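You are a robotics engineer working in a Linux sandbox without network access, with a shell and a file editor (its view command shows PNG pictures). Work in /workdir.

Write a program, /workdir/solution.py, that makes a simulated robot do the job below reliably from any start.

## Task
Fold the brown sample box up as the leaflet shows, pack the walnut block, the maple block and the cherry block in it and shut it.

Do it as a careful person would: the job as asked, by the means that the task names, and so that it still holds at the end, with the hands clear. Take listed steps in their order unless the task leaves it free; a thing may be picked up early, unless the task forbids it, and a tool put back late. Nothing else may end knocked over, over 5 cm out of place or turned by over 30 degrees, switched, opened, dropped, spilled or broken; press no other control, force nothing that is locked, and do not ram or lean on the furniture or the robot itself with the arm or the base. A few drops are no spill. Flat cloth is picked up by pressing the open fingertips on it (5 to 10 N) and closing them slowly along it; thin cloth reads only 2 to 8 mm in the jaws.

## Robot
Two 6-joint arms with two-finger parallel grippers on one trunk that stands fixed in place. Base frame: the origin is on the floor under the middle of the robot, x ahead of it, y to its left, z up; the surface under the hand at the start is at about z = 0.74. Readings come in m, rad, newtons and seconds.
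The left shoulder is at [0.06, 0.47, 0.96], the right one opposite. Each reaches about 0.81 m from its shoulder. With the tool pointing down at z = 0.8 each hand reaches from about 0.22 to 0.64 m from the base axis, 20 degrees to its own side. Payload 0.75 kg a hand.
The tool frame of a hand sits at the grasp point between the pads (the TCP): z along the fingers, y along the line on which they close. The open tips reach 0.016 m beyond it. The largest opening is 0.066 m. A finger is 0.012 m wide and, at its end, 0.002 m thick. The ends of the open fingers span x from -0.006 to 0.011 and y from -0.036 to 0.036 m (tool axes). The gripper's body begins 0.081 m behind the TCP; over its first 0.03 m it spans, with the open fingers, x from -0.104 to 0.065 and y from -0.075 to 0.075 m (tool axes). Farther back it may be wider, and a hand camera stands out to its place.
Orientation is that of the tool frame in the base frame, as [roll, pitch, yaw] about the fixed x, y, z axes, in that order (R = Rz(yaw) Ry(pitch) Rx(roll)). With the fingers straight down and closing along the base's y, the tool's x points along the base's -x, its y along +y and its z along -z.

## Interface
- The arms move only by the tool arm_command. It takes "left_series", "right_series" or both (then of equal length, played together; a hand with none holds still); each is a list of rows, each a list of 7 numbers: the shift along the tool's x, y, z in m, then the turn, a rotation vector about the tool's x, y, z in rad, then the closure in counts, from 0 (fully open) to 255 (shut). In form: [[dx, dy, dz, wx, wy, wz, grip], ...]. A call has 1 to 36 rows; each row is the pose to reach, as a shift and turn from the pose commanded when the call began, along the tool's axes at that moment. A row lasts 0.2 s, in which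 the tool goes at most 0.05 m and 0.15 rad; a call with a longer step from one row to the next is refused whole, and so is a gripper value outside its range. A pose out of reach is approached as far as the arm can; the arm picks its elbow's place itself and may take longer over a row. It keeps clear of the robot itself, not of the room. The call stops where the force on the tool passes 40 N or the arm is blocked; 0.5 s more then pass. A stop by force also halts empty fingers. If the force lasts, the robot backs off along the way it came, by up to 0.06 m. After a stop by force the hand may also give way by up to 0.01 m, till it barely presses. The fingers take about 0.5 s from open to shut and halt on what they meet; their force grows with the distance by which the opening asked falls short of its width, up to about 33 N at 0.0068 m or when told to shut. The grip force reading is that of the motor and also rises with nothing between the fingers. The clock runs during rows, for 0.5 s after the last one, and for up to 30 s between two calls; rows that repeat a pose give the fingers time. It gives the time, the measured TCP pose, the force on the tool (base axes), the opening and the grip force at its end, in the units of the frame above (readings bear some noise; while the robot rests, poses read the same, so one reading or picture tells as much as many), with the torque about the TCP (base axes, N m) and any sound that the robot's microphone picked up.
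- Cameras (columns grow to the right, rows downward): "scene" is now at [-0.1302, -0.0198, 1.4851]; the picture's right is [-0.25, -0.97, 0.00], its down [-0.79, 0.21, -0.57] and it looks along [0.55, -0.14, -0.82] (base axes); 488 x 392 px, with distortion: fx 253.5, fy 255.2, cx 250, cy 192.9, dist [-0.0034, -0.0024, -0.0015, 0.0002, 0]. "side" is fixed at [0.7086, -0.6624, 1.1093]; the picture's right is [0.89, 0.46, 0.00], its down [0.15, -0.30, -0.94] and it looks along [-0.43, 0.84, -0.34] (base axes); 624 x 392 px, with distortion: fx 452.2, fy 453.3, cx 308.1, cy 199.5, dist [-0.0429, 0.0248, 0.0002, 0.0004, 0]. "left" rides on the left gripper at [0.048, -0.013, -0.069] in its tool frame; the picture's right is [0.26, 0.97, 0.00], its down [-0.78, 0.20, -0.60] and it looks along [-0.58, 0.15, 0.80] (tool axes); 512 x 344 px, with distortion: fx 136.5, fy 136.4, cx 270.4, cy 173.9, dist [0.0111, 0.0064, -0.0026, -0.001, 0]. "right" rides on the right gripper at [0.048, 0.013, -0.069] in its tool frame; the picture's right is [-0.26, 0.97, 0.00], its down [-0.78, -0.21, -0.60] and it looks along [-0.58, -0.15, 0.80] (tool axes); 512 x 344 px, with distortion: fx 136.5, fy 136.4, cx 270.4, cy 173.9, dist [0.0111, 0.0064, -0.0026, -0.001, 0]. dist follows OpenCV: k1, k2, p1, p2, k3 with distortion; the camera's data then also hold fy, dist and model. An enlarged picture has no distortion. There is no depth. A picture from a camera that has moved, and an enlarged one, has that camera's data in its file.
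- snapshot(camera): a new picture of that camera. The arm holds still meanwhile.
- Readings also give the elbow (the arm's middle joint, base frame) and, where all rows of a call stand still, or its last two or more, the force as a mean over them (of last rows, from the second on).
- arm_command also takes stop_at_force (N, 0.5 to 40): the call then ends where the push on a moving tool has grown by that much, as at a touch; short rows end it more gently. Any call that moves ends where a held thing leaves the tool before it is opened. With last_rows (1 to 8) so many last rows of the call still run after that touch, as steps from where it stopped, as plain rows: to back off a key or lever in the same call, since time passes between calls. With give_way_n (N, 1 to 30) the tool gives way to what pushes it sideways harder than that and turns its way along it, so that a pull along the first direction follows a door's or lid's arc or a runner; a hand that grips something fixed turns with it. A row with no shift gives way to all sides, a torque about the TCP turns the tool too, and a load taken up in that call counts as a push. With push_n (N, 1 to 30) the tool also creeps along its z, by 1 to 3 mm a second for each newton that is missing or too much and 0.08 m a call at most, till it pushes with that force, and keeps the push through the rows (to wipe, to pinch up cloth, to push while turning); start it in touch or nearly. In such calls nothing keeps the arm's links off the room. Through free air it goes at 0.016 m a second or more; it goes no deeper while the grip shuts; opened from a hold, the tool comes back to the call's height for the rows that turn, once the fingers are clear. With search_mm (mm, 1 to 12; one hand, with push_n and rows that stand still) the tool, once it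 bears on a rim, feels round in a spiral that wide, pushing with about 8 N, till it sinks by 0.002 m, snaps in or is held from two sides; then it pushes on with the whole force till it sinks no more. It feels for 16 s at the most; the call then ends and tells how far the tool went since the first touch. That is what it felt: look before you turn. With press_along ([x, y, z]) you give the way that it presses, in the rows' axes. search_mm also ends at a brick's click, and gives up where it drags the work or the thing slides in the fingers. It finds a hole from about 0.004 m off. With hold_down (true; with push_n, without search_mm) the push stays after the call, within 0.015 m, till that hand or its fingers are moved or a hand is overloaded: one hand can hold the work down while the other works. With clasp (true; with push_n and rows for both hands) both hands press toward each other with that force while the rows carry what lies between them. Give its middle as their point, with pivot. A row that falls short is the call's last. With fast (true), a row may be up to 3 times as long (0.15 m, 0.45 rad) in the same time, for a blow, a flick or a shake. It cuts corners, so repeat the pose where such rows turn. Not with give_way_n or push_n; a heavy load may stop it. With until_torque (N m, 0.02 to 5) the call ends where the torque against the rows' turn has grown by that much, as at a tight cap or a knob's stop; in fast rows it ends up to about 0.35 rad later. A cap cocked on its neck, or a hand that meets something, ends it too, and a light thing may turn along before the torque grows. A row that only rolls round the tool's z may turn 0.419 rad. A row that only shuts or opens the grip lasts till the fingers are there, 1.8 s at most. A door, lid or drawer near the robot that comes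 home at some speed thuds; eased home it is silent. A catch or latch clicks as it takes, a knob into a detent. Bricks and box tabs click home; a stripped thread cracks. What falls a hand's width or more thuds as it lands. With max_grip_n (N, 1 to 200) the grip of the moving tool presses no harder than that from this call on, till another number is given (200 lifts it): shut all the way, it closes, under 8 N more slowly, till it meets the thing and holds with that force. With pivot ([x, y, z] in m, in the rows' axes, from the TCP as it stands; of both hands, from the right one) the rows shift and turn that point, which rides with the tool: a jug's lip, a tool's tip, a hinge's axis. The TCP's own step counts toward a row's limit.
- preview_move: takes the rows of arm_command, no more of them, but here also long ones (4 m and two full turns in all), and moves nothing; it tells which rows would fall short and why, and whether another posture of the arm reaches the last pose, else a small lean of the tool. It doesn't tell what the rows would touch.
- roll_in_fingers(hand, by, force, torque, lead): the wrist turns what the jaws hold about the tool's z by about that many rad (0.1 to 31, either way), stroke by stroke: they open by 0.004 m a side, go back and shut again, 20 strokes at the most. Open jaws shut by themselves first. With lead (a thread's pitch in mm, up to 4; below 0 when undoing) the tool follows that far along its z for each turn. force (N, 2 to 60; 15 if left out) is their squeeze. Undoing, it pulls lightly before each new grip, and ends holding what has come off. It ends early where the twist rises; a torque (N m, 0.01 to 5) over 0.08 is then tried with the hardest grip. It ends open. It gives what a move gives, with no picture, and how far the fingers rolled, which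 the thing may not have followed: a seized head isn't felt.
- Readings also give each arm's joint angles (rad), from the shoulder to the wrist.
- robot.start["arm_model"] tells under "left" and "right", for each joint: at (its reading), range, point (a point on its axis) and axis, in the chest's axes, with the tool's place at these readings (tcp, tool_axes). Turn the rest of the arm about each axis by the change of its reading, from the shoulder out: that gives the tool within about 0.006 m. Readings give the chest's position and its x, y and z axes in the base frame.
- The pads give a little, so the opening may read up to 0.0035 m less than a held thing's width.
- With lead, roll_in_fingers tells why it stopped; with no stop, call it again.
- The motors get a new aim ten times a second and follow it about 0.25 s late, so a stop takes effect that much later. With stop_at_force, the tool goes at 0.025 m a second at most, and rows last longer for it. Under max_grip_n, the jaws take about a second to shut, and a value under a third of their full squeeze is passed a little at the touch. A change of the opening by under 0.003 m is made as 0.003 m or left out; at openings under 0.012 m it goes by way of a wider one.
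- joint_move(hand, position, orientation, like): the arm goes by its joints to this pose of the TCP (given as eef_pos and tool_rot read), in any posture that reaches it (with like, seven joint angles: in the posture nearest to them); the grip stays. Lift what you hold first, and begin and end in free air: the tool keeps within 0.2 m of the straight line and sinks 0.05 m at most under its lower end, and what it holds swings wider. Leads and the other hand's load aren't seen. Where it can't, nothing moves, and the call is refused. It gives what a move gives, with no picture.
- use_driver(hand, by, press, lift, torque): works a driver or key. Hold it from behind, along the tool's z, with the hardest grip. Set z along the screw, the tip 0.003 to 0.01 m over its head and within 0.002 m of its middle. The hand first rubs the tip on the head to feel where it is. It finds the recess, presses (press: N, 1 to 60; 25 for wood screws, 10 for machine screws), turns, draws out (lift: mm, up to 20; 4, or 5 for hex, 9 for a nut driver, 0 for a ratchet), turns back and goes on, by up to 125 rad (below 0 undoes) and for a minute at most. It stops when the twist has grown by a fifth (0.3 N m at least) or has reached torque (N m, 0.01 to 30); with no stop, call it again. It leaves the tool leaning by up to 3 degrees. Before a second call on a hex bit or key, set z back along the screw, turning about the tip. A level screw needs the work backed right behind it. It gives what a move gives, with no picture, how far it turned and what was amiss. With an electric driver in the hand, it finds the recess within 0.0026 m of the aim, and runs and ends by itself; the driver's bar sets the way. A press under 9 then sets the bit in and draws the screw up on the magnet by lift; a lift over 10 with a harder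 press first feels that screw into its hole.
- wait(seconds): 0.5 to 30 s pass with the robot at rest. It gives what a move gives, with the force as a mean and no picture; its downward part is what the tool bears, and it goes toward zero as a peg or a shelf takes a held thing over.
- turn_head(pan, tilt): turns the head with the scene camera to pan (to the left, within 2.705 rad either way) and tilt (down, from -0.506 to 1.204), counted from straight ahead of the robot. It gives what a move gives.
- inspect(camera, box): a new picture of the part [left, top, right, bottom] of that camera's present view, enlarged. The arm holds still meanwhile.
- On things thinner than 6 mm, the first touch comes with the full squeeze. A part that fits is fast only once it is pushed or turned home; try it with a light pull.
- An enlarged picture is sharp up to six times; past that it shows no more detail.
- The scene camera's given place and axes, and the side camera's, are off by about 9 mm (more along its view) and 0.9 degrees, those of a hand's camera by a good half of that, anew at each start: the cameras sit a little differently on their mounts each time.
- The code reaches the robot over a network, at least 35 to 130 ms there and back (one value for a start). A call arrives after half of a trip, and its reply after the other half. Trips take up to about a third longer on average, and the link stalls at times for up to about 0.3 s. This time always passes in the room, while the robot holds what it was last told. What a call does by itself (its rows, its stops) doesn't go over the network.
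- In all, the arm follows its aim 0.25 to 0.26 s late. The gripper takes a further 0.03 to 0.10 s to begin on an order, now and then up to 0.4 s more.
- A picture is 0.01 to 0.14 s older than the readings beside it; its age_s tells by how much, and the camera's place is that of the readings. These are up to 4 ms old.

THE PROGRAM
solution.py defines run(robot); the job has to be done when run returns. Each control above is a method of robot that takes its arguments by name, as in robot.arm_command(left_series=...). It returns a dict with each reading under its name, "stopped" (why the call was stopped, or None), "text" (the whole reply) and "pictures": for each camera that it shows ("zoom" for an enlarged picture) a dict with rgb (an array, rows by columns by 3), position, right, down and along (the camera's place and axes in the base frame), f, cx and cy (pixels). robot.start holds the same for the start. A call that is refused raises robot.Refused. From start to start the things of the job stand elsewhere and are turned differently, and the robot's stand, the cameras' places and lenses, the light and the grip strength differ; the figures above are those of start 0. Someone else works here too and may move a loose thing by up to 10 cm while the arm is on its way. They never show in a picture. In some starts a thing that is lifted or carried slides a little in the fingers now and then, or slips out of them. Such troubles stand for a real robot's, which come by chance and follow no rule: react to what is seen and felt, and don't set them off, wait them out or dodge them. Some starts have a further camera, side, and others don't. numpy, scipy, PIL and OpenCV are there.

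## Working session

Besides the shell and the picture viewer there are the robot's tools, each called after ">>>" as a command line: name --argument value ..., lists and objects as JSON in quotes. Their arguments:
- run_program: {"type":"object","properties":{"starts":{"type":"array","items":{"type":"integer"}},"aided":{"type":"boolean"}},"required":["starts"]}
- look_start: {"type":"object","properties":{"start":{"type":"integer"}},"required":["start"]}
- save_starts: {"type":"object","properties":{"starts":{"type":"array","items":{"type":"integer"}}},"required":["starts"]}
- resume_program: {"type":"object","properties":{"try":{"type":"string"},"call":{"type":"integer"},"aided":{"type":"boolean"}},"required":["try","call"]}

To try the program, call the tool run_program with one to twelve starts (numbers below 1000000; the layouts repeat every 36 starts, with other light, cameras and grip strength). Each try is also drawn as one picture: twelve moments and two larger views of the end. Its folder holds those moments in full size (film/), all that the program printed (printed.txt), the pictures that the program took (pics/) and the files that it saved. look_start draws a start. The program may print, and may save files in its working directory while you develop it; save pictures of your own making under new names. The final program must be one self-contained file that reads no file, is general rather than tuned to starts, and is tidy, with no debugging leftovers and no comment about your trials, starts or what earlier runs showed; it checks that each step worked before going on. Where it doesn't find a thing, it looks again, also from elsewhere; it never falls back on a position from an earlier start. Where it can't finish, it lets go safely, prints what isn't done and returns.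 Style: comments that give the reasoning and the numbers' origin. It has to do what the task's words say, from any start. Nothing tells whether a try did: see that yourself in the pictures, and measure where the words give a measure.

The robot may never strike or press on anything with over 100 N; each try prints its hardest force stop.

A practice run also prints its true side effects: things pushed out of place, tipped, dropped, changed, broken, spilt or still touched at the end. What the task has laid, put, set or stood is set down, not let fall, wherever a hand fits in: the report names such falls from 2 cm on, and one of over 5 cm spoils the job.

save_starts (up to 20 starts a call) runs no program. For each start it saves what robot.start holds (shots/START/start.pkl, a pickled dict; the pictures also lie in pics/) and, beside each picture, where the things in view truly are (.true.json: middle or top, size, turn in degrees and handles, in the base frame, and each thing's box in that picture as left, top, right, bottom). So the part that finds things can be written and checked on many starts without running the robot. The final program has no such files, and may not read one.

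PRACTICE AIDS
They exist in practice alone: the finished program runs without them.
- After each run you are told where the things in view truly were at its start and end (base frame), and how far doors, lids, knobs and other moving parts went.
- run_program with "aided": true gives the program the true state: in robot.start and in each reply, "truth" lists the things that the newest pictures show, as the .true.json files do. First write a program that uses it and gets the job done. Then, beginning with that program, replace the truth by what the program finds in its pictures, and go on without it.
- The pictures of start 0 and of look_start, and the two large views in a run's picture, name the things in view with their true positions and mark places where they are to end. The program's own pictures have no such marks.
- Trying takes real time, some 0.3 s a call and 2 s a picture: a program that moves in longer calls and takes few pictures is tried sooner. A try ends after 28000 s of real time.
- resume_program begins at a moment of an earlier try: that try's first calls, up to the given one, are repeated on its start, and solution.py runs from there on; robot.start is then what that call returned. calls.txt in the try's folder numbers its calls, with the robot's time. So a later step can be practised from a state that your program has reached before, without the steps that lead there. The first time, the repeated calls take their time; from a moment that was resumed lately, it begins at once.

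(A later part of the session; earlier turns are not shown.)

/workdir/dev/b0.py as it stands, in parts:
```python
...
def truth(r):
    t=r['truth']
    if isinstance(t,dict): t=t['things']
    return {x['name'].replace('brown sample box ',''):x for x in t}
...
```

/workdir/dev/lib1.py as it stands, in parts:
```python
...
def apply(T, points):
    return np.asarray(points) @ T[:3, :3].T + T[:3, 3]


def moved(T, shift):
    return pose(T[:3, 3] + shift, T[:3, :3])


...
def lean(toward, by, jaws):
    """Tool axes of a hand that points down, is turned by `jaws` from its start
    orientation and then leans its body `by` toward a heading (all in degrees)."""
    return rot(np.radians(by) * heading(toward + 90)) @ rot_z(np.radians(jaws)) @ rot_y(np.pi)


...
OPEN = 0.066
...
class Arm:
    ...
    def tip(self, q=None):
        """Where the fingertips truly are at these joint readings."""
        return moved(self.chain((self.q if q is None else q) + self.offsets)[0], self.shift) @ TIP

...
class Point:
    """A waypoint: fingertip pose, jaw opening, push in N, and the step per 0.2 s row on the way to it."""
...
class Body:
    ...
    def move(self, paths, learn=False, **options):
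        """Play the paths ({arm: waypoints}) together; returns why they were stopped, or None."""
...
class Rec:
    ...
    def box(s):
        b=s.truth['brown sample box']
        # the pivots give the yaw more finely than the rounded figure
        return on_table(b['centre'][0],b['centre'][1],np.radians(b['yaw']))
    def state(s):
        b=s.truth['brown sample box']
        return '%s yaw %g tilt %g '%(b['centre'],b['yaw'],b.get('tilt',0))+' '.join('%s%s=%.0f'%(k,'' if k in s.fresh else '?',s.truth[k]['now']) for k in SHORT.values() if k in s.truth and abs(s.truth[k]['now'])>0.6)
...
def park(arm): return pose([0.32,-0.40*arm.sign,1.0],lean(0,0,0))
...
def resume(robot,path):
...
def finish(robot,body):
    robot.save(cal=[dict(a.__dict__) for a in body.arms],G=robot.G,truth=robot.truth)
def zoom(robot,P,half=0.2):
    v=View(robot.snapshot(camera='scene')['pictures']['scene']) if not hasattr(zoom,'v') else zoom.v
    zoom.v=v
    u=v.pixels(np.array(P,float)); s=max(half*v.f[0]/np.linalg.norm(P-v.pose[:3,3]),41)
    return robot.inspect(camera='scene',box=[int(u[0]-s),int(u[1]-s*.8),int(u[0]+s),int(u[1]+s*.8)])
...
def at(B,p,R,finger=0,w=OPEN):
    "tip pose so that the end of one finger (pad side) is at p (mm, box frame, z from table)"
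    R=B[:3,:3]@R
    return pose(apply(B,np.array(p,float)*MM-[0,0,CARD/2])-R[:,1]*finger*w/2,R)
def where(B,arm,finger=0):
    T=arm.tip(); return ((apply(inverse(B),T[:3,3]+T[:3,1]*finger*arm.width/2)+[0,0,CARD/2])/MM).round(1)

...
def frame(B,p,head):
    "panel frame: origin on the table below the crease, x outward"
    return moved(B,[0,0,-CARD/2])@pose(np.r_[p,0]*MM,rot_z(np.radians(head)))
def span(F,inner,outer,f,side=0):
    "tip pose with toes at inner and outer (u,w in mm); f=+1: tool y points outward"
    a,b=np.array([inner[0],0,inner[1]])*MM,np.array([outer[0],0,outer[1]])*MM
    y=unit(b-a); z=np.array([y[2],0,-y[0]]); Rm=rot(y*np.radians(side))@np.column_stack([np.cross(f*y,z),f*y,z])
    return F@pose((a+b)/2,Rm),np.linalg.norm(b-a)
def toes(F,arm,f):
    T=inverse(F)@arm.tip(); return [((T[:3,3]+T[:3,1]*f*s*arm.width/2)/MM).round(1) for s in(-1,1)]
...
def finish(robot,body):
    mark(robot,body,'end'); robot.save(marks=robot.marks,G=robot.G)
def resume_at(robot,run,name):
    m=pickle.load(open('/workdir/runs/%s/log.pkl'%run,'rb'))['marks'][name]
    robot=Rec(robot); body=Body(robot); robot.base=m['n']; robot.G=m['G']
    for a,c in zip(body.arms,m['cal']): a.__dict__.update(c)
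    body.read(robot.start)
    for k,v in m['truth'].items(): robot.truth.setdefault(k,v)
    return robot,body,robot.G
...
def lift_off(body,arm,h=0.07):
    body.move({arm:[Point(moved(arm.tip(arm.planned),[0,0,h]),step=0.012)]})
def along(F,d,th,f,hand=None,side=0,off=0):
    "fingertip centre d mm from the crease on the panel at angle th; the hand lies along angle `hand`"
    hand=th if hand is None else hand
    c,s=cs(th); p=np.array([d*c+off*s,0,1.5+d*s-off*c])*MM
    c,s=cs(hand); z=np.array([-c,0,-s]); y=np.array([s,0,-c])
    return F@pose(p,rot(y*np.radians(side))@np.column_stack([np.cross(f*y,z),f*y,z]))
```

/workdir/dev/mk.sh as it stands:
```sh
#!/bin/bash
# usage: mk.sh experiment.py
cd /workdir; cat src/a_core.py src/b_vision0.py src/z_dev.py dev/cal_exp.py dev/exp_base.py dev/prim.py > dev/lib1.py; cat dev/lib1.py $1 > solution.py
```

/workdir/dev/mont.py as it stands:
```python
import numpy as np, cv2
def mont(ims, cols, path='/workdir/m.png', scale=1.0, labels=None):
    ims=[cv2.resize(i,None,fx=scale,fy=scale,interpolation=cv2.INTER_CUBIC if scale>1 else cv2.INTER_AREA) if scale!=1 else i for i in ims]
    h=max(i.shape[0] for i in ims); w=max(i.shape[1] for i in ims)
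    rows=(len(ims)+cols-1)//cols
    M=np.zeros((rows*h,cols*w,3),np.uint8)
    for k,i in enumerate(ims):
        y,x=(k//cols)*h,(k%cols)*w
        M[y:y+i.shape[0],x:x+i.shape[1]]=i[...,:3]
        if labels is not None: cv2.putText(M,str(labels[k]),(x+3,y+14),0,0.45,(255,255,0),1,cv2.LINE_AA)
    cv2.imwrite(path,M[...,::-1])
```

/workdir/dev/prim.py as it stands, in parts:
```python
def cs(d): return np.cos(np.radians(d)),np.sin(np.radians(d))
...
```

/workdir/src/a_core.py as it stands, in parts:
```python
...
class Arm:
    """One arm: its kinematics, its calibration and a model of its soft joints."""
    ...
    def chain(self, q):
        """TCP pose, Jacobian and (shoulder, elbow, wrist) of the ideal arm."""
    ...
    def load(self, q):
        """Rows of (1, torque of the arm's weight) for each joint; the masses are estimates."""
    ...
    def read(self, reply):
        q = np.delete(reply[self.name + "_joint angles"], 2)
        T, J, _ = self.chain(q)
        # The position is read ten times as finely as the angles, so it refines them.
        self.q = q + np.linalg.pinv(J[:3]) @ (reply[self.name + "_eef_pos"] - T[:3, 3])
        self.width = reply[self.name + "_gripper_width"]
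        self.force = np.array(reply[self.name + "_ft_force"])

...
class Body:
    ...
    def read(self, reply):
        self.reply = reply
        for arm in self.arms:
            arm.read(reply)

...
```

```bash
cd /workdir; cat > /tmp/a.py <<'EOF'
import pickle,numpy as np
exec(open('/workdir/src/a_core.py').read())
np.set_printoptions(precision=2,suppress=True,linewidth=150)
for run in ('021_start1','022_start1'):
    d=pickle.load(open('/workdir/runs/%s/log.pkl'%run,'rb'))
    a=Arm('left')
    for e in d['log']:
        if e['call'] in('arm_command','wait'):
            r=e['r']; a.read(r); T,J,P=a.chain(a.q); M=np.array(r['left_torque'])
            ang=np.degrees(np.arctan2(-T[2,2],-T[1,2]))
            print(run[:3],e['n'],e['call'][:4],'hand %.0f w %.1f'%(ang,a.width*1e3),M,(J[3:].T@M)[3:],'axes.x',J[3,3:])
EOF
python3 /tmp/a.py
```

```text
021 2 arm_ hand 88 w 66.0 [-0.2  -0.3  -0.01] [ 0.12 -0.34 -0.03] axes.x [-0.96  0.25  0.04]
021 3 arm_ hand 35 w 66.0 [ 0.11  0.05 -0.32] [-0.33 -0.01 -0.15] axes.x [-0.26 -0.96 -0.06]
021 6 arm_ hand 36 w 7.8 [ 0.85 -0.06 -0.27] [-0.48 -0.75 -0.27] axes.x [-0.25 -0.96 -0.07]
021 8 arm_ hand 35 w 29.4 [0.42 0.02 0.12] [ 0.03 -0.43  0.06] axes.x [-0.2  -0.98 -0.06]
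021 10 arm_ hand 36 w 29.7 [-0.32  0.   -0.23] [-0.15  0.36 -0.12] axes.x [-0.23 -0.97 -0.05]
021 12 arm_ hand 38 w 2.1 [-0.44  0.05  0.02] [0.13 0.42 0.07] axes.x [-0.25 -0.96 -0.05]
021 14 arm_ hand 69 w 1.8 [-0.11 -0.22  0.11] [ 0.07 -0.24  0.02] axes.x [-0.45 -0.02  0.01]
021 16 arm_ hand 69 w 1.8 [-0.06 -0.29  0.11] [ 0.03 -0.31 -0.  ] axes.x [-0.46 -0.01  0.01]
021 18 arm_ hand 39 w 29.9 [ 0.4  -0.07  0.15] [ 0.03 -0.43  0.02] axes.x [-0.28 -0.94 -0.05]
021 20 arm_ hand 37 w 1.8 [ 0.39 -0.1   0.02] [-0.08 -0.39 -0.09] axes.x [-0.24 -0.96 -0.06]
021 21 arm_ hand 90 w 1.8 [-0.27 -0.14  0.06] [ 0.11 -0.29  0.05] axes.x [-0.48  0.67  0.04]
021 23 arm_ hand 51 w 29.9 [ 0.04 -0.07  0.1 ] [ 0.06 -0.11  0.03] axes.x [-0.37 -0.76 -0.01]
021 25 arm_ hand 42 w 1.8 [ 0.4  -0.05  0.08] [-0.04 -0.41  0.  ] axes.x [-0.29 -0.93 -0.04]
021 26 arm_ hand 111 w 1.8 [-0.27 -0.02  0.01] [ 0.12 -0.24 -0.  ] axes.x [-0.47  0.84  0.06]
021 28 arm_ hand 65 w 29.9 [ 0.04 -0.33  0.17] [ 0.03 -0.37  0.01] axes.x [-0.44 -0.24  0.01]
021 30 arm_ hand 53 w 1.8 [-0.1   0.16 -0.21] [-0.12  0.25 -0.07] axes.x [-0.37 -0.74 -0.01]
021 31 arm_ hand 120 w 2.1 [-0.34 -0.33 -0.35] [-0.27 -0.51 -0.16] axes.x [-0.47  0.87  0.08]
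021 33 arm_ hand 120 w 2.1 [-0.37 -0.07 -0.15] [ 0.03 -0.38 -0.12] axes.x [-0.47  0.87  0.08]
021 35 arm_ hand 119 w 2.1 [0.51 0.3  0.16] [0.05 0.61 0.02] axes.x [-0.46  0.87  0.05]
021 36 arm_ hand 120 w 1.8 [-0.21  0.1   0.  ] [ 0.16 -0.14 -0.06] axes.x [-0.46  0.87  0.05]
021 38 arm_ hand 120 w 1.8 [-0.14 -0.1  -0.12] [-0.07 -0.19 -0.06] axes.x [-0.46  0.87  0.05]
021 40 arm_ hand 119 w 2.5 [ 0.52  0.12 -0.01] [-0.17  0.51 -0.03] axes.x [-0.46  0.87  0.06]
022 1 arm_ hand 69 w 1.8 [-0.11 -0.27  0.08] [ 0.03 -0.28 -0.02] axes.x [-0.46 -0.    0.01]
022 2 arm_ hand 69 w 1.8 [-0.12 -0.34  0.11] [ 0.04 -0.36 -0.02] axes.x [-0.46  0.    0.01]
022 3 arm_ hand 110 w 1.8 [-0.47 -0.2  -0.05] [ 0.07 -0.51 -0.  ] axes.x [-0.47  0.85  0.05]
022 6 arm_ hand 59 w 29.9 [ 0.24 -0.31  0.15] [-0.04 -0.42 -0.03] axes.x [-0.41 -0.53  0.  ]
022 8 arm_ hand 53 w 1.8 [ 0.31 -0.25  0.07] [-0.1  -0.39 -0.09] axes.x [-0.38 -0.72 -0.  ]
022 9 arm_ hand 110 w 1.8 [-0.41  0.08  0.1 ] [ 0.3  -0.29  0.04] axes.x [-0.46  0.85  0.05]
022 10 wait hand 111 w 1.8 [-0.42 -0.15  0.04] [ 0.13 -0.43  0.07] axes.x [-0.46  0.85  0.05]
022 12 arm_ hand 58 w 29.9 [ 0.1  -0.19  0.19] [ 0.08 -0.27  0.06] axes.x [-0.42 -0.52  0.01]
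022 14 arm_ hand 62 w 1.8 [-0.15  0.36 -0.11] [0.06 0.4  0.07] axes.x [-0.43 -0.37  0.02]
022 15 arm_ hand 110 w 1.8 [-0.44  0.15  0.15] [ 0.39 -0.28  0.07] axes.x [-0.46  0.85  0.04]
022 17 arm_ hand 59 w 29.9 [ 0.15 -0.31  0.19] [ 0.03 -0.39  0.  ] axes.x [-0.42 -0.5   0.02]
022 19 arm_ hand 61 w 1.8 [-0.19  0.22 -0.04] [0.1  0.27 0.07] axes.x [-0.43 -0.39  0.03]
022 20 arm_ hand 141 w 1.8 [-0.4  -0.13 -0.14] [-0.   -0.44 -0.  ] axes.x [-0.43  0.9   0.04]
022 22 arm_ hand 77 w 29.9 [-0.07 -0.34  0.02] [-0.08 -0.34 -0.06] axes.x [-0.47  0.34  0.04]
022 24 arm_ hand 75 w 1.8 [ 0.15  0.35 -0.2 ] [-0.1   0.42 -0.1 ] axes.x [-0.47  0.29  0.04]
022 25 arm_ hand 141 w 1.8 [-0.52  0.04  0.08] [ 0.3  -0.43 -0.  ] axes.x [-0.43  0.9   0.04]
022 27 arm_ hand 141 w 25.5 [-0.17 -0.16 -0.2 ] [-0.15 -0.26 -0.01] axes.x [-0.43  0.9   0.04]
022 29 arm_ hand 141 w 25.8 [-0.25 -0.18 -0.19] [-0.12 -0.34  0.01] axes.x [-0.44  0.9   0.05]
```

```bash
cd /workdir; cat > dev/e8.py <<'EOF'
def run(robot):
    robot,body,G=resume_at(robot,'022_start1','140')
    L,R=body.arms
    try:
        B=G@robot.box(); P=apply(B,[0,0.28,0.01]); f=1; F=frame(B,(0,279.2),90)
        def rep(t):
            zoom(robot,P,0.1); print(t,L.width,*toes(F,L,f),L.force,robot.truth['flap']['now'])
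        def hold(top,secs):
            nonlocal F
            last=robot.truth['flap']['now']; F=frame(G@robot.box(),(0,279.2),90)
            body.move({L:[Point(along(F,18,last,f),step=0.006),Point(along(F,18,last,f),opening=0.0,dwell=3)]})
            body.move({L:[Point(along(F,18,a,f),step=0.006) for a in np.linspace(last,top,6)]})
            for k in range(secs//30): robot.wait(seconds=30)
            rep('top %d hold %d'%(top,secs))
            back=last+(top-last)*0.15
            body.move({L:[Point(along(F,18,a,f),step=0.006) for a in np.linspace(top,back,4)]+[Point(along(F,19,back,f),opening=0.036,dwell=2)]}); rep('   set')
        hold(140,30); hold(140,60); hold(140,120)
        robot.wait(seconds=30); rep('rest 30')
        hold(45,0); hold(140,0)
        lift_off(body,L,0.04)
        B=G@robot.box(); F=frame(B,(0,279.2),90); Rh=lean(-110,30,70)
        body.move({R:[Point(at(B,(0,30,40),Rh),opening=0.0,step=0.035,by_joints=True),Point(at(B,(0,30,7),Rh),step=0.008),Point(at(B,(0,30,6),Rh),push=(0,0,-12),step=0.008)]})
        T=along(F,26,80,f,90,off=14)
        body.move({L:[Point(moved(T,[0,0,0.03]),opening=0.0,step=0.01),Point(T,step=0.008)]}); rep('beside')
        for top in (160,175,185):
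            body.move({L:[Point(along(F,26,a,f,90,off=3),step=0.006) for a in np.linspace(90,top,7)]}); rep('push %d'%top)
            body.move({L:[Point(along(F,26,a,f,90,off=3),step=0.006) for a in np.linspace(top,90,5)]+[Point(T,step=0.008)]}); rep('   set')
    except Exception: traceback.print_exc()
    finish(robot,body)
EOF
bash dev/mk.sh dev/e8.py
```

```text
(no output)
```

>>> resume_program --try "022_start1" --call 74 --aided true

```text
start 1: the program ran to its end; ended at 489 s after 51 calls; force stops 0; side effects: sample box is still touched; picture: runs/023_start1/film.png
truly, at the start (base frame, m): brown sample box middle [0.334, -0.082, 0.741], turned 2.0 degrees; walnut block middle [0.494, 0.182, 0.749], turned 78.0 degrees; brown sample box inside top [0.334, -0.081, 0.743], turned 2.0 degrees; maple block middle [0.54, -0.078, 0.749], turned 50.0 degrees; cherry block middle [0.526, -0.229, 0.749], turned 152.0 degrees; brown sample box back wall middle [0.33, 0.022, 0.741], turned to -0.0 degrees (shut 90.0, open 0.0); brown sample box lid middle [0.327, 0.121, 0.741], turned to 0.0 degrees (shut 90.0, open 0.0); brown sample box right back ear middle [0.434, 0.025, 0.741], turned to 0.0 degrees (shut 90.0, open 0.0); brown sample box right lid wing middle [0.421, 0.127, 0.741], turned to 0.0 degrees (shut 90.0, open 0.0); brown sample box left lid wing middle [0.233, 0.121, 0.741], turned to 0.0 degrees (shut 90.0, open 0.0); brown sample box left back ear middle [0.226, 0.018, 0.741], turned to 0.0 degrees (shut 90.0, open 0.0); brown sample box lid flap middle [0.324, 0.215, 0.741], turned to 0.0 degrees (shut 90.0, open 0.0); brown sample box right side middle [0.438, -0.079, 0.741], turned to 0.0 degrees (shut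 90.0, open 0.0); brown sample box left side middle [0.23, -0.086, 0.741], turned to 0.0 degrees (shut 90.0, open 0.0); brown sample box front wall middle [0.337, -0.187, 0.741], turned to -0.0 degrees (shut 90.0, open 0.0); brown sample box wall top middle [0.338, -0.212, 0.741], turned to -0.0 degrees (shut 90.0, open 0.0)
truly, at the end (base frame, m): brown sample box middle [0.331, -0.093, 0.741], turned 1.0 degrees; walnut block middle [0.494, 0.182, 0.749], turned 78.0 degrees; brown sample box inside top [0.331, -0.091, 0.743], turned 1.0 degrees; maple block middle [0.54, -0.078, 0.749], turned 50.0 degrees; cherry block middle [0.526, -0.229, 0.749], turned 152.0 degrees; brown sample box lid flap middle [0.328, 0.184, 0.759], turned to 97.9 degrees (shut 90.0, open 0.0); brown sample box back wall middle [0.33, 0.011, 0.741], turned to 0.0 degrees (shut 90.0, open 0.0); brown sample box lid middle [0.329, 0.11, 0.741], turned to -0.0 degrees (shut 90.0, open 0.0); brown sample box left side middle [0.227, -0.094, 0.742], turned to 0.5 degrees (shut 90.0, open 0.0); brown sample box right side middle [0.435, -0.092, 0.742], turned to 0.4 degrees (shut 90.0, open 0.0); brown sample box front wall middle [0.332, -0.197, 0.742], turned to 0.0 degrees (shut 90.0, open 0.0); brown sample box left back ear middle [0.226, 0.01, 0.742], turned to 0.0 degrees (shut 90.0, open 0.0); brown sample box right lid wing middle [0.423, 0.114, 0.742], turned to 0.5 degrees (shut 90.0, open 0.0); brown sample box left lid wing middle [0.235, 0.112, 0.742], turned to 0.5 degrees (shut 90.0, open 0.0); brown sample box right back ear middle [0.434, 0.012, 0.742], turned to 0.0 degrees (shut 90.0, open 0.0); brown sample box wall top middle [0.332, -0.223, 0.742], turned to 0.0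 degrees (shut 90.0, open 0.0)
truly, parts that move: brown sample box back wall turns from 90 (shut) to 0 (open) degrees: -0 at the start, -0.1 to -0 on the way, 0 at the end; brown sample box lid turns from 90 (shut) to 0 (open) degrees: 0 at the start, 0 to 1.6 on the way, -0 at the end; brown sample box right back ear turns from 90 (shut) to 0 (open) degrees: 0 at the start, 0 to 0 on the way, 0 at the end; brown sample box right lid wing turns from 90 (shut) to 0 (open) degrees: 0 at the start, 0 to 0.5 on the way, 0.5 at the end; brown sample box left lid wing turns from 90 (shut) to 0 (open) degrees: 0 at the start, 0 to 0.5 on the way, 0.5 at the end; brown sample box left back ear turns from 90 (shut) to 0 (open) degrees: 0 at the start, 0 to 0 on the way, 0 at the end; brown sample box lid flap turns from 90 (shut) to 0 (open) degrees: 0 at the start, 0 to 172 on the way, 97.9 at the end; brown sample box right side turns from 90 (shut) to 0 (open) degrees: 0 at the start, 0 to 0.4 on the way, 0.4 at the end
top 140 hold 30 0.0018 [-16.5  -0.3  14.3] [-15.3  -0.3  15.6] [-9.8 16.9  7.3] 139.5
   set 0.0359 [-15.2   1.4  22.7] [20.6  1.5 19.6] [ 11.1 -11.2  -5.8] 83.1
top 140 hold 60 0.0018 [-14.9  -0.2  13.6] [-13.7  -0.2  15. ] [-9.9 18.   6.8] 139.3
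   set 0.0359 [-18.    1.1  19.8] [17.8  1.1 20.8] [ 10.4 -11.6  -6.9] 83.1
top 140 hold 120 0.0018 [-14.1  -0.3  13.2] [-13.   -0.3  14.6] [-10.9  18.4   6.2] 139.2
   set 0.0359 [-17.9   1.2  20.2] [18.   1.3 21.2] [ 10.2 -11.8  -7.4] 83.1
rest 30 0.0359 [-17.9   1.2  20.2] [18.   1.3 21.2] [ 10.2 -11.8  -7.4] 83.1
top 45 hold 0 0.0018 [11.3  0.4 14.7] [12.6  0.4 13.4] [ 3.8 -3.5  5.1] 45.1
   set 0.0359 [-13.    0.2  24.7] [22.1  0.5 16.9] [ -1.6   1.7 -10.5] 75.1
top 140 hold 0 0.0018 [-15.4   0.3  14.3] [-14.2   0.3  15.7] [-9.3 18.   7.9] 139.4
   set 0.0359 [-16.    1.4  22.1] [19.7  1.4 19. ] [ 9.7 -9.9 -6.5] 82.9
beside 0.0 [19.1  1.7 24.3] [19.1  1.7 24.3] [ 3.2 -2.9  4.9] 82.8
push 160 0.0 [-20.5  -0.9  12.6] [-20.5  -0.9  12.6] [-9.5 13.2  5.9] 158.3
   set 0.0 [18.4  0.4 25.3] [18.4  0.4 25.3] [  9.4 -10.8  -6.3] 87.6
push 175 0.0 [-24.   -1.    7.4] [-24.   -1.    7.4] [-8.3 12.2  7.3] 171.4
   set 0.0 [18.6  0.8 24.5] [18.6  0.8 24.5] [ 11.  -10.2  -6.7] 94.0
push 185 0.0 [-23.7  -0.9   6.7] [-23.7  -0.9   6.7] [-10.1  15.5  16.8] 172.0
   set 0.0 [18.1 -0.1 24. ] [18.1 -0.1 24. ] [ 10.  -11.2  -6.5] 97.9
MARK end 125
real s 360 calls 51
```

```bash
cd /workdir
cat >> dev/prim.py <<'EOF'
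def hold(body,arm,B,p,R,press=20):
    body.move({arm:[Point(at(B,(*p,70),R),opening=0.0,step=0.035,by_joints=True),Point(at(B,(*p,9),R),step=0.012),Point(at(B,(*p,4.5),R),push=(0,0,-press),step=0.004)]},max_grip_n=200)
def outer_toe(F,x,z,w,f,tilt,side=0):
    "hand leaning outward by tilt with the outer toe at (x,z)"
    c,s=cs(tilt); return span(F,(x-w*c,z+w*s),(x,z),f,side)[0]
def lift_edge(body,arm,F,r,f,rep,grip=7,N=13,tilt=8,stages=(10,20,35,55),side=0):
    out=F[:3,0]
    T=outer_toe(F,r+4,0.3,66,f,tilt,side)
    body.move({arm:[Point(moved(T,[0,0,0.07]),opening=OPEN,step=0.035,by_joints=True),Point(moved(T,[0,0,0.006]),step=0.012),Point(T,step=0.003,push=(0,0,-3))]},max_grip_n=200); rep('down')
    T=outer_toe(F,r,0.3,56,f,tilt,side); w=56
    body.move({arm:[Point(T,opening=0.054,push=-out*N*0.3+[0,0,-3],dwell=1),Point(T,opening=0.02,push=-out*N+[0,0,-3],dwell=4)]},max_grip_n=grip); rep('grip')
    last=0
    for th in stages:
        pts=[]
        for a in np.linspace(last,th,3)[1:]:
            c,s=cs(a); lift=3.8*min(a/15,1)
            pts.append(Point(outer_toe(F,r*c+1.0*s,1.5+r*s-1.0*c,w,f,tilt,side),step=0.005,push=-out*N+[0,0,(lift-N*s)/c]))
        last=th
        if body.move({arm:pts}): rep('STOP'); break
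        rep(th)
        if body.reply[arm.name+'_gripper_force']<2: break
    T=moved(arm.tip(arm.planned),out*0.0)
    body.move({arm:[Point(T,opening=OPEN,dwell=1),Point(moved(T,out*0.02),step=0.008)]},max_grip_n=200); rep('set')
EOF
cat > dev/e9.py <<'EOF'
def run(robot):
    robot,body,G=resume(robot,'/workdir/runs/007_start1/log.pkl')
    L,R=body.arms
    try:
        robot.turn_head(pan=0.0,tilt=1.0)
        for arm,p,head,r,f,ho,hp,hR in ((R,(81.5,-30),0,45.1,-1,L,(-55,-25),lean(100,30,-90)),(L,(77,215),0,37.4,1,R,(-55,195),lean(-100,35,90))):
            robot.snapshot(camera='scene'); B=G@robot.box(); F=frame(B,p,head); print('---',p)
            def rep(t):
                zoom(robot,F[:3,3],0.16)
                print(t,'w %.1f'%(arm.width*1e3),toes(F,arm,f)[1],arm.force,body.reply[arm.name+'_gripper_force'],where(B,ho),robot.state())
            hold(body,ho,B,hp,hR)
            lift_edge(body,arm,F,r,f,rep); lift_off(body,arm); lift_off(body,ho)
            body.move({a:[Point(park(a),step=0.04,by_joints=True)] for a in (L,R)})
    except Exception: traceback.print_exc()
    finish(robot,body)
EOF
bash dev/mk.sh dev/e9.py
```

```text
(no output)
```

>>> resume_program --try "007_start1" --call 36 --aided true

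```text
start 1: the program ran to its end; ended at 115 s after 40 calls; force stops 0; side effects: none; picture: runs/024_start1/film.png
truly, at the start (base frame, m): brown sample box middle [0.334, -0.082, 0.741], turned 2.0 degrees; walnut block middle [0.494, 0.182, 0.749], turned 78.0 degrees; brown sample box inside top [0.334, -0.081, 0.743], turned 2.0 degrees; maple block middle [0.54, -0.078, 0.749], turned 50.0 degrees; cherry block middle [0.526, -0.229, 0.749], turned 152.0 degrees; brown sample box back wall middle [0.33, 0.022, 0.741], turned to -0.0 degrees (shut 90.0, open 0.0); brown sample box lid middle [0.327, 0.121, 0.741], turned to 0.0 degrees (shut 90.0, open 0.0); brown sample box right back ear middle [0.434, 0.025, 0.741], turned to 0.0 degrees (shut 90.0, open 0.0); brown sample box right lid wing middle [0.421, 0.127, 0.741], turned to 0.0 degrees (shut 90.0, open 0.0); brown sample box left lid wing middle [0.233, 0.121, 0.741], turned to 0.0 degrees (shut 90.0, open 0.0); brown sample box left back ear middle [0.226, 0.018, 0.741], turned to 0.0 degrees (shut 90.0, open 0.0); brown sample box lid flap middle [0.324, 0.215, 0.741], turned to 0.0 degrees (shut 90.0, open 0.0); brown sample box right side middle [0.438, -0.079, 0.741], turned to 0.0 degrees (shut 90.0, open 0.0); brown sample box left side middle [0.23, -0.086, 0.741], turned to 0.0 degrees (shut 90.0, open 0.0); brown sample box front wall middle [0.337, -0.187, 0.741], turned to -0.0 degrees (shut 90.0, open 0.0); brown sample box wall top middle [0.338, -0.212, 0.741], turned to -0.0 degrees (shut 90.0, open 0.0)
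truly, at the end (base frame, m): brown sample box middle [0.325, -0.082, 0.742], turned 2.0 degrees; walnut block middle [0.494, 0.182, 0.749], turned 78.0 degrees; brown sample box inside top [0.325, -0.08, 0.743], turned 2.0 degrees; maple block middle [0.54, -0.078, 0.749], turned 50.0 degrees; cherry block middle [0.526, -0.229, 0.749], turned 152.0 degrees; brown sample box inner wall middle [0.331, -0.238, 0.742], turned to -0.0 degrees (shut 90.0, open 0.0); brown sample box lid flap middle [0.314, 0.216, 0.742], turned to 0.1 degrees (shut 90.0, open 0.0); brown sample box wall top middle [0.33, -0.212, 0.742], turned to 0.0 degrees (shut 90.0, open 0.0); brown sample box front wall middle [0.329, -0.186, 0.742], turned to 0.0 degrees (shut 90.0, open 0.0); brown sample box left front ear middle [0.225, -0.193, 0.742], turned to 0.1 degrees (shut 90.0, open 0.0); brown sample box right front ear middle [0.433, -0.185, 0.744], turned to -0.0 degrees (shut 90.0, open 0.0); brown sample box lid middle [0.317, 0.121, 0.741], turned to 0.0 degrees (shut 90.0, open 0.0); brown sample box right lid wing middle [0.411, 0.128, 0.747], turned to 18.0 degrees (shut 90.0, open 0.0); brown sample box left lid wing middle [0.223, 0.12, 0.742], turned to 0.6 degrees (shut 90.0, open 0.0); brown sample box left side middle [0.221, -0.086, 0.742], turned to 0.6 degrees (shut 90.0, open 0.0); brown sample box right side middle [0.429, -0.078, 0.744], turned to 7.1 degrees (shut 90.0, open 0.0)
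truly, parts that move: brown sample box back wall turns from 90 (shut) to 0 (open) degrees: -0 at the start, -0.1 to -0 on the way, -0 at the end; brown sample box lid turns from 90 (shut) to 0 (open) degrees: 0 at the start, 0 to 0.1 on the way, 0 at the end; brown sample box right back ear turns from 90 (shut) to 0 (open) degrees: 0 at the start, 0 to 0 on the way, 0 at the end; brown sample box right lid wing turns from 90 (shut) to 0 (open) degrees: 0 at the start, 0 to 45.5 on the way, 18 at the end; brown sample box left lid wing turns from 90 (shut) to 0 (open) degrees: 0 at the start, 0 to 0.6 on the way, 0.6 at the end; brown sample box left back ear turns from 90 (shut) to 0 (open) degrees: 0 at the start, 0 to 0.1 on the way, 0.1 at the end; brown sample box lid flap turns from 90 (shut) to 0 (open) degrees: 0 at the start, 0 to 0.1 on the way, 0.1 at the end; brown sample box right side turns from 90 (shut) to 0 (open) degrees: 0 at the start, 0 to 24.3 on the way, 7.1 at the end
--- (81.5, -30)
down w 65.1 [45.9  0.5 -0.6] [ 8.3  6.3 11.5] 0.0 [-55.9 -24.8   6.5] [0.334, -0.083, 0.741] yaw 2 tilt 0 
grip w 54.7 [43.8 -0.3 -0. ] [ -3.8 -13.    4.9] 4.7 [-57.  -25.2   6.6] [0.333, -0.084, 0.741] yaw 2 tilt 0 
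10 w 54.5 [39.1 -3.1  5.1] [25.7 13.2 -9.5] 4.9 [-59.6 -26.3   6.7] [0.329, -0.085, 0.741] yaw 1 tilt 0 sF=7
20 w 54.5 [36.4 -4.7  8.1] [ 22.4   9.2 -10.2] 4.5 [-61.  -27.1   6.5] [0.327, -0.086, 0.742] yaw 1 tilt 0 sF=11
35 w 54.7 [31.5 -6.5 18.3] [21.5  8.  -8.2] 5.1 [-62.6 -27.5   6.6] [0.326, -0.087, 0.741] yaw 1 tilt 0 sF=24
55 w 40.7 [-2.7  2.1 18.7] [16.2 15.1 -6.3] 0.0 [-62.5 -27.5   6.5] [0.326, -0.087, 0.741] yaw 0 tilt 0 sF=7
set w 65.8 [52.4 -2.1 36.7] [-17.2 -14.3   1.8] 0.1 [-62.5 -27.5   6.5] [0.326, -0.087, 0.741] yaw 0 tilt 0 sF=7
--- (77, 215)
down w 66.0 [39.4 -0.6 -0.1] [-3.9  4.4  8.1] 0.0 [-56.4 195.3   7. ] [0.324, -0.078, 0.742] yaw 0 tilt 0 sF=7
grip w 55.2 [36.7 -0.5  0. ] [-3.9 12.6  6.7] 4.7 [-56.5 195.4   7. ] [0.324, -0.078, 0.742] yaw 0 tilt 0 sF=7
10 w 55.2 [34.7  1.5  4.4] [ 24.4 -10.9  -9.8] 4.9 [-58.  196.3   6.9] [0.323, -0.077, 0.742] yaw 0 tilt 0 sF=7 wF=7
20 w 55.7 [31.8  4.3  9. ] [ 26. -11. -10.] 6.3 [-60.1 197.3   7.1] [0.323, -0.075, 0.742] yaw 1 tilt 0 sF=7 wF=13
35 w 55.4 [28.7  6.7 15.6] [ 25.5 -10.2  -9.4] 5.8 [-61.  197.9   7.2] [0.324, -0.074, 0.742] yaw 2 tilt 0 sF=7 wF=23
55 w 55.4 [20.7  7.  26.4] [26.6 -9.6 -0.4] 5.4 [-61.3 197.9   7. ] [0.324, -0.074, 0.742] yaw 2 tilt 0 sF=7 wF=46
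set w 66.0 [45.7 -0.1 30.4] [-16.7  13.3   2.5] 0.1 [-61.1 197.9   6.9] [0.324, -0.074, 0.742] yaw 2 tilt 0 sF=7 wF=18
MARK end 76
real s 67 calls 40
```

```bash
cd /workdir; cat > dev/an5.py <<'EOF'
import pickle,numpy as np,sys
exec(open('/workdir/src/a_core.py').read())
np.set_printoptions(precision=1,suppress=True,linewidth=170)
d=pickle.load(open('/workdir/runs/%s/log.pkl'%sys.argv[1],'rb')); lo,hi=int(sys.argv[2]),int(sys.argv[3])
arms=[Arm('left'),Arm('right')]; last={}
for e in d['log']:
    if e['call'] in('arm_command','wait') and lo<=e['n']<=hi:
        r=e['r']; s=''
        for a in arms:
            a.read(r); T,J,P=a.chain(a.q); Jw=np.cross(J[3:,:3].T,P[2]-P[[0,0,1]]); M=np.array(r[a.name+'_torque'])
            dq=(a.q-last.get(a.name,a.q))*1e3; last[a.name]=a.q
            s+=' | %s F%s tq%s M%s dq%s'%(a.name[0],a.force.round(),Jw@a.force,((J[3:].T@M)[3:]*10).round().astype(int),dq[:5].clip(-99,99).round().astype(int))
        print(e['n'],s)
EOF
python3 dev/an5.py 024_start1 1 19;  python3 -c "
import sys; sys.path.insert(0,'dev')
from mont import mont
import cv2,glob
fs=sorted(glob.glob('runs/024_start1/pics/*zoom.png'));fs=fs[1:5]+fs[8:12]
mont([cv2.imread(f)[...,::-1] for f in fs],4,scale=0.7,labels=[f[-12:-9] for f in fs])
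"
```

```text
3  | l F[-7. 18. 25.] tq[ -0.7 -12.5  -2.9] M[0 2 1] dq[0 0 0 0 0] | r F[ 1.  1. -9.] tq[0.2 2.6 2.6] M[ 1 -4  0] dq[0 0 0 0 0]
4  | l F[-7. 18. 25.] tq[ -0.7 -12.7  -3.1] M[0 3 0] dq[ 0  0 -1 -2  0] | r F[ 8.  6. 12.] tq[-0.4 -6.3 -4.5] M[-2  2  1] dq[ 99  99 -99  99 -99]
7  | l F[-7. 17. 25.] tq[ -0.2 -12.5  -3.1] M[-2  3 -2] dq[2 0 0 0 0] | r F[ -4. -13.   5.] tq[-4.  -2.7  0.1] M[-4 -7 -1] dq[ -3   9 -17  -4   9]
9  | l F[-5. 13. 24.] tq[ -0.2 -12.2  -3.6] M[-1  3 -1] dq[ 4  0 -1  2  0] | r F[ 26.  13. -10.] tq[-3.8  5.3 -1.1] M[-1 -6 -1] dq[  0 -19  21   3  11]
11  | l F[-6. 12. 25.] tq[  0.3 -12.5  -3.8] M[-1  3 -1] dq[ 3  1 -1  0 -1] | r F[ 22.   9. -10.] tq[-4.3  5.7 -0.2] M[-1 -6  0] dq[ 1 -6  2  0 18]
13  | l F[-7. 13. 24.] tq[  0.9 -12.3  -3.6] M[-2  2 -2] dq[ 2 -1  1  0  1] | r F[22.  8. -8.] tq[-4.4  4.8 -0.5] M[-1 -6  0] dq[  4 -32  28   0   9]
15  | l F[-7. 12. 24.] tq[  0.7 -12.3  -3.7] M[-2  2 -1] dq[ 0  0  0  0 -1] | r F[16. 15. -6.] tq[-0.2  3.7 -1.3] M[0 2 0] dq[ 41 -30  66  17 -10]
17  | l F[-7. 12. 24.] tq[  0.7 -12.1  -3.6] M[-2  3 -2] dq[0 0 0 0 0] | r F[-17. -14.   2.] tq[ 0.3 -1.8  1.9] M[ 1 -4  0] dq[-48  25 -99 -33  40]
19  | l F[-6. 14. 25.] tq[  0.3 -12.5  -3.6] M[-1  3 -1] dq[0 0 0 0 0] | r F[-1. -1. -8.] tq[0.1 4.5 2.6] M[ 1 -4  0] dq[ -1 -80 -88  -2  99]
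```

View /workdir/m.png

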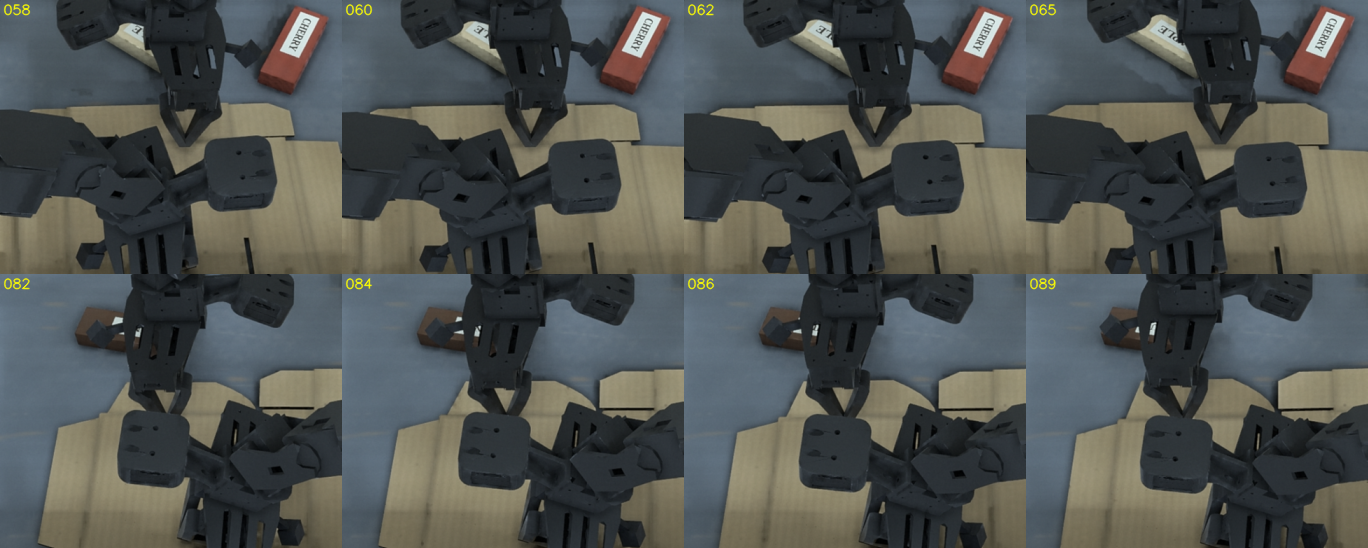

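```bash
cd /workdir
cat > /tmp/a.py <<'EOF'
import json,numpy as np,sys,cv2
sys.path.insert(0,'/workdir/dev')
from mont import mont
ims=[]
for s in range(12):
    d=json.load(open(f'/workdir/shots/{s}/pics/000_scene.true.json')); t=d['things'] if isinstance(d,dict) else d
    o=''
    for x in t:
        if x['name']=='brown sample box': o+='box %s %g | '%(x['centre'][:2],x['yaw'])
        if x['name'].endswith('block'):
            c=x['centre']; o+='%s %s %g d=%.2f | '%(x['name'][0],c[:2],x['yaw'],min(np.hypot(c[0]-.06,c[1]-k*.47) for k in(1,-1)))
    print(s,o)
    im=cv2.imread(f'/workdir/shots/{s}/pics/000_scene.png')[...,::-1]; ims.append(cv2.resize(im,(380,300)))
mont(ims,4,labels=list(range(12)))
EOF
python3 /tmp/a.py
```

```text
0 box [0.28, 0.019] -29 | w [0.555, 0.149] -113 d=0.59 | m [0.445, -0.095] -111 d=0.54 | c [0.454, -0.217] -141 d=0.47 | 
1 box [0.334, -0.082] 2 | w [0.494, 0.182] 78 d=0.52 | m [0.54, -0.078] 50 d=0.62 | c [0.526, -0.229] 152 d=0.52 | 
2 box [0.291, 0.064] -10 | w [0.483, 0.154] 69 d=0.53 | m [0.591, 0.263] -83 d=0.57 | c [0.485, -0.045] 130 d=0.60 | 
3 box [0.311, -0.057] -2 | w [0.584, 0.267] -34 d=0.56 | m [0.503, 0.118] 54 d=0.57 | c [0.529, -0.192] -130 d=0.55 | 
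4 box [0.264, -0.061] -15 | w [0.512, 0.217] 42 d=0.52 | m [0.496, 0.022] 152 d=0.63 | c [0.481, -0.134] 167 d=0.54 | 
5 box [0.329, 0.026] 23 | w [0.564, 0.159] -75 d=0.59 | m [0.552, 0.032] -17 d=0.66 | c [0.608, -0.079] -91 d=0.67 | 
6 box [0.304, 0.015] -20 | w [0.526, 0.192] 70 d=0.54 | m [0.524, 0.056] -168 d=0.62 | c [0.576, -0.135] -18 d=0.62 | 
7 box [0.33, 0.088] 9 | w [0.491, 0.333] -2 d=0.45 | m [0.527, 0.207] -79 d=0.54 | c [0.539, 0.007] -150 d=0.67 | 
8 box [0.295, -0.061] 22 | w [0.485, 0.214] 110 d=0.50 | m [0.535, 0.028] -162 d=0.65 | c [0.531, -0.069] 8 d=0.62 | 
9 box [0.314, 0.177] 17 | w [0.529, 0.312] 109 d=0.49 | m [0.514, 0.168] -90 d=0.55 | c [0.512, -0.017] 89 d=0.64 | 
10 box [0.298, 0.118] 10 | w [0.491, 0.189] 42 d=0.51 | m [0.522, 0.017] 81 d=0.65 | c [0.469, -0.121] 111 d=0.54 | 
11 box [0.344, 0.081] -6 | w [0.532, 0.178] -61 d=0.56 | m [0.558, 0.007] -42 d=0.68 | c [0.516, -0.171] 30 d=0.55 | 
```

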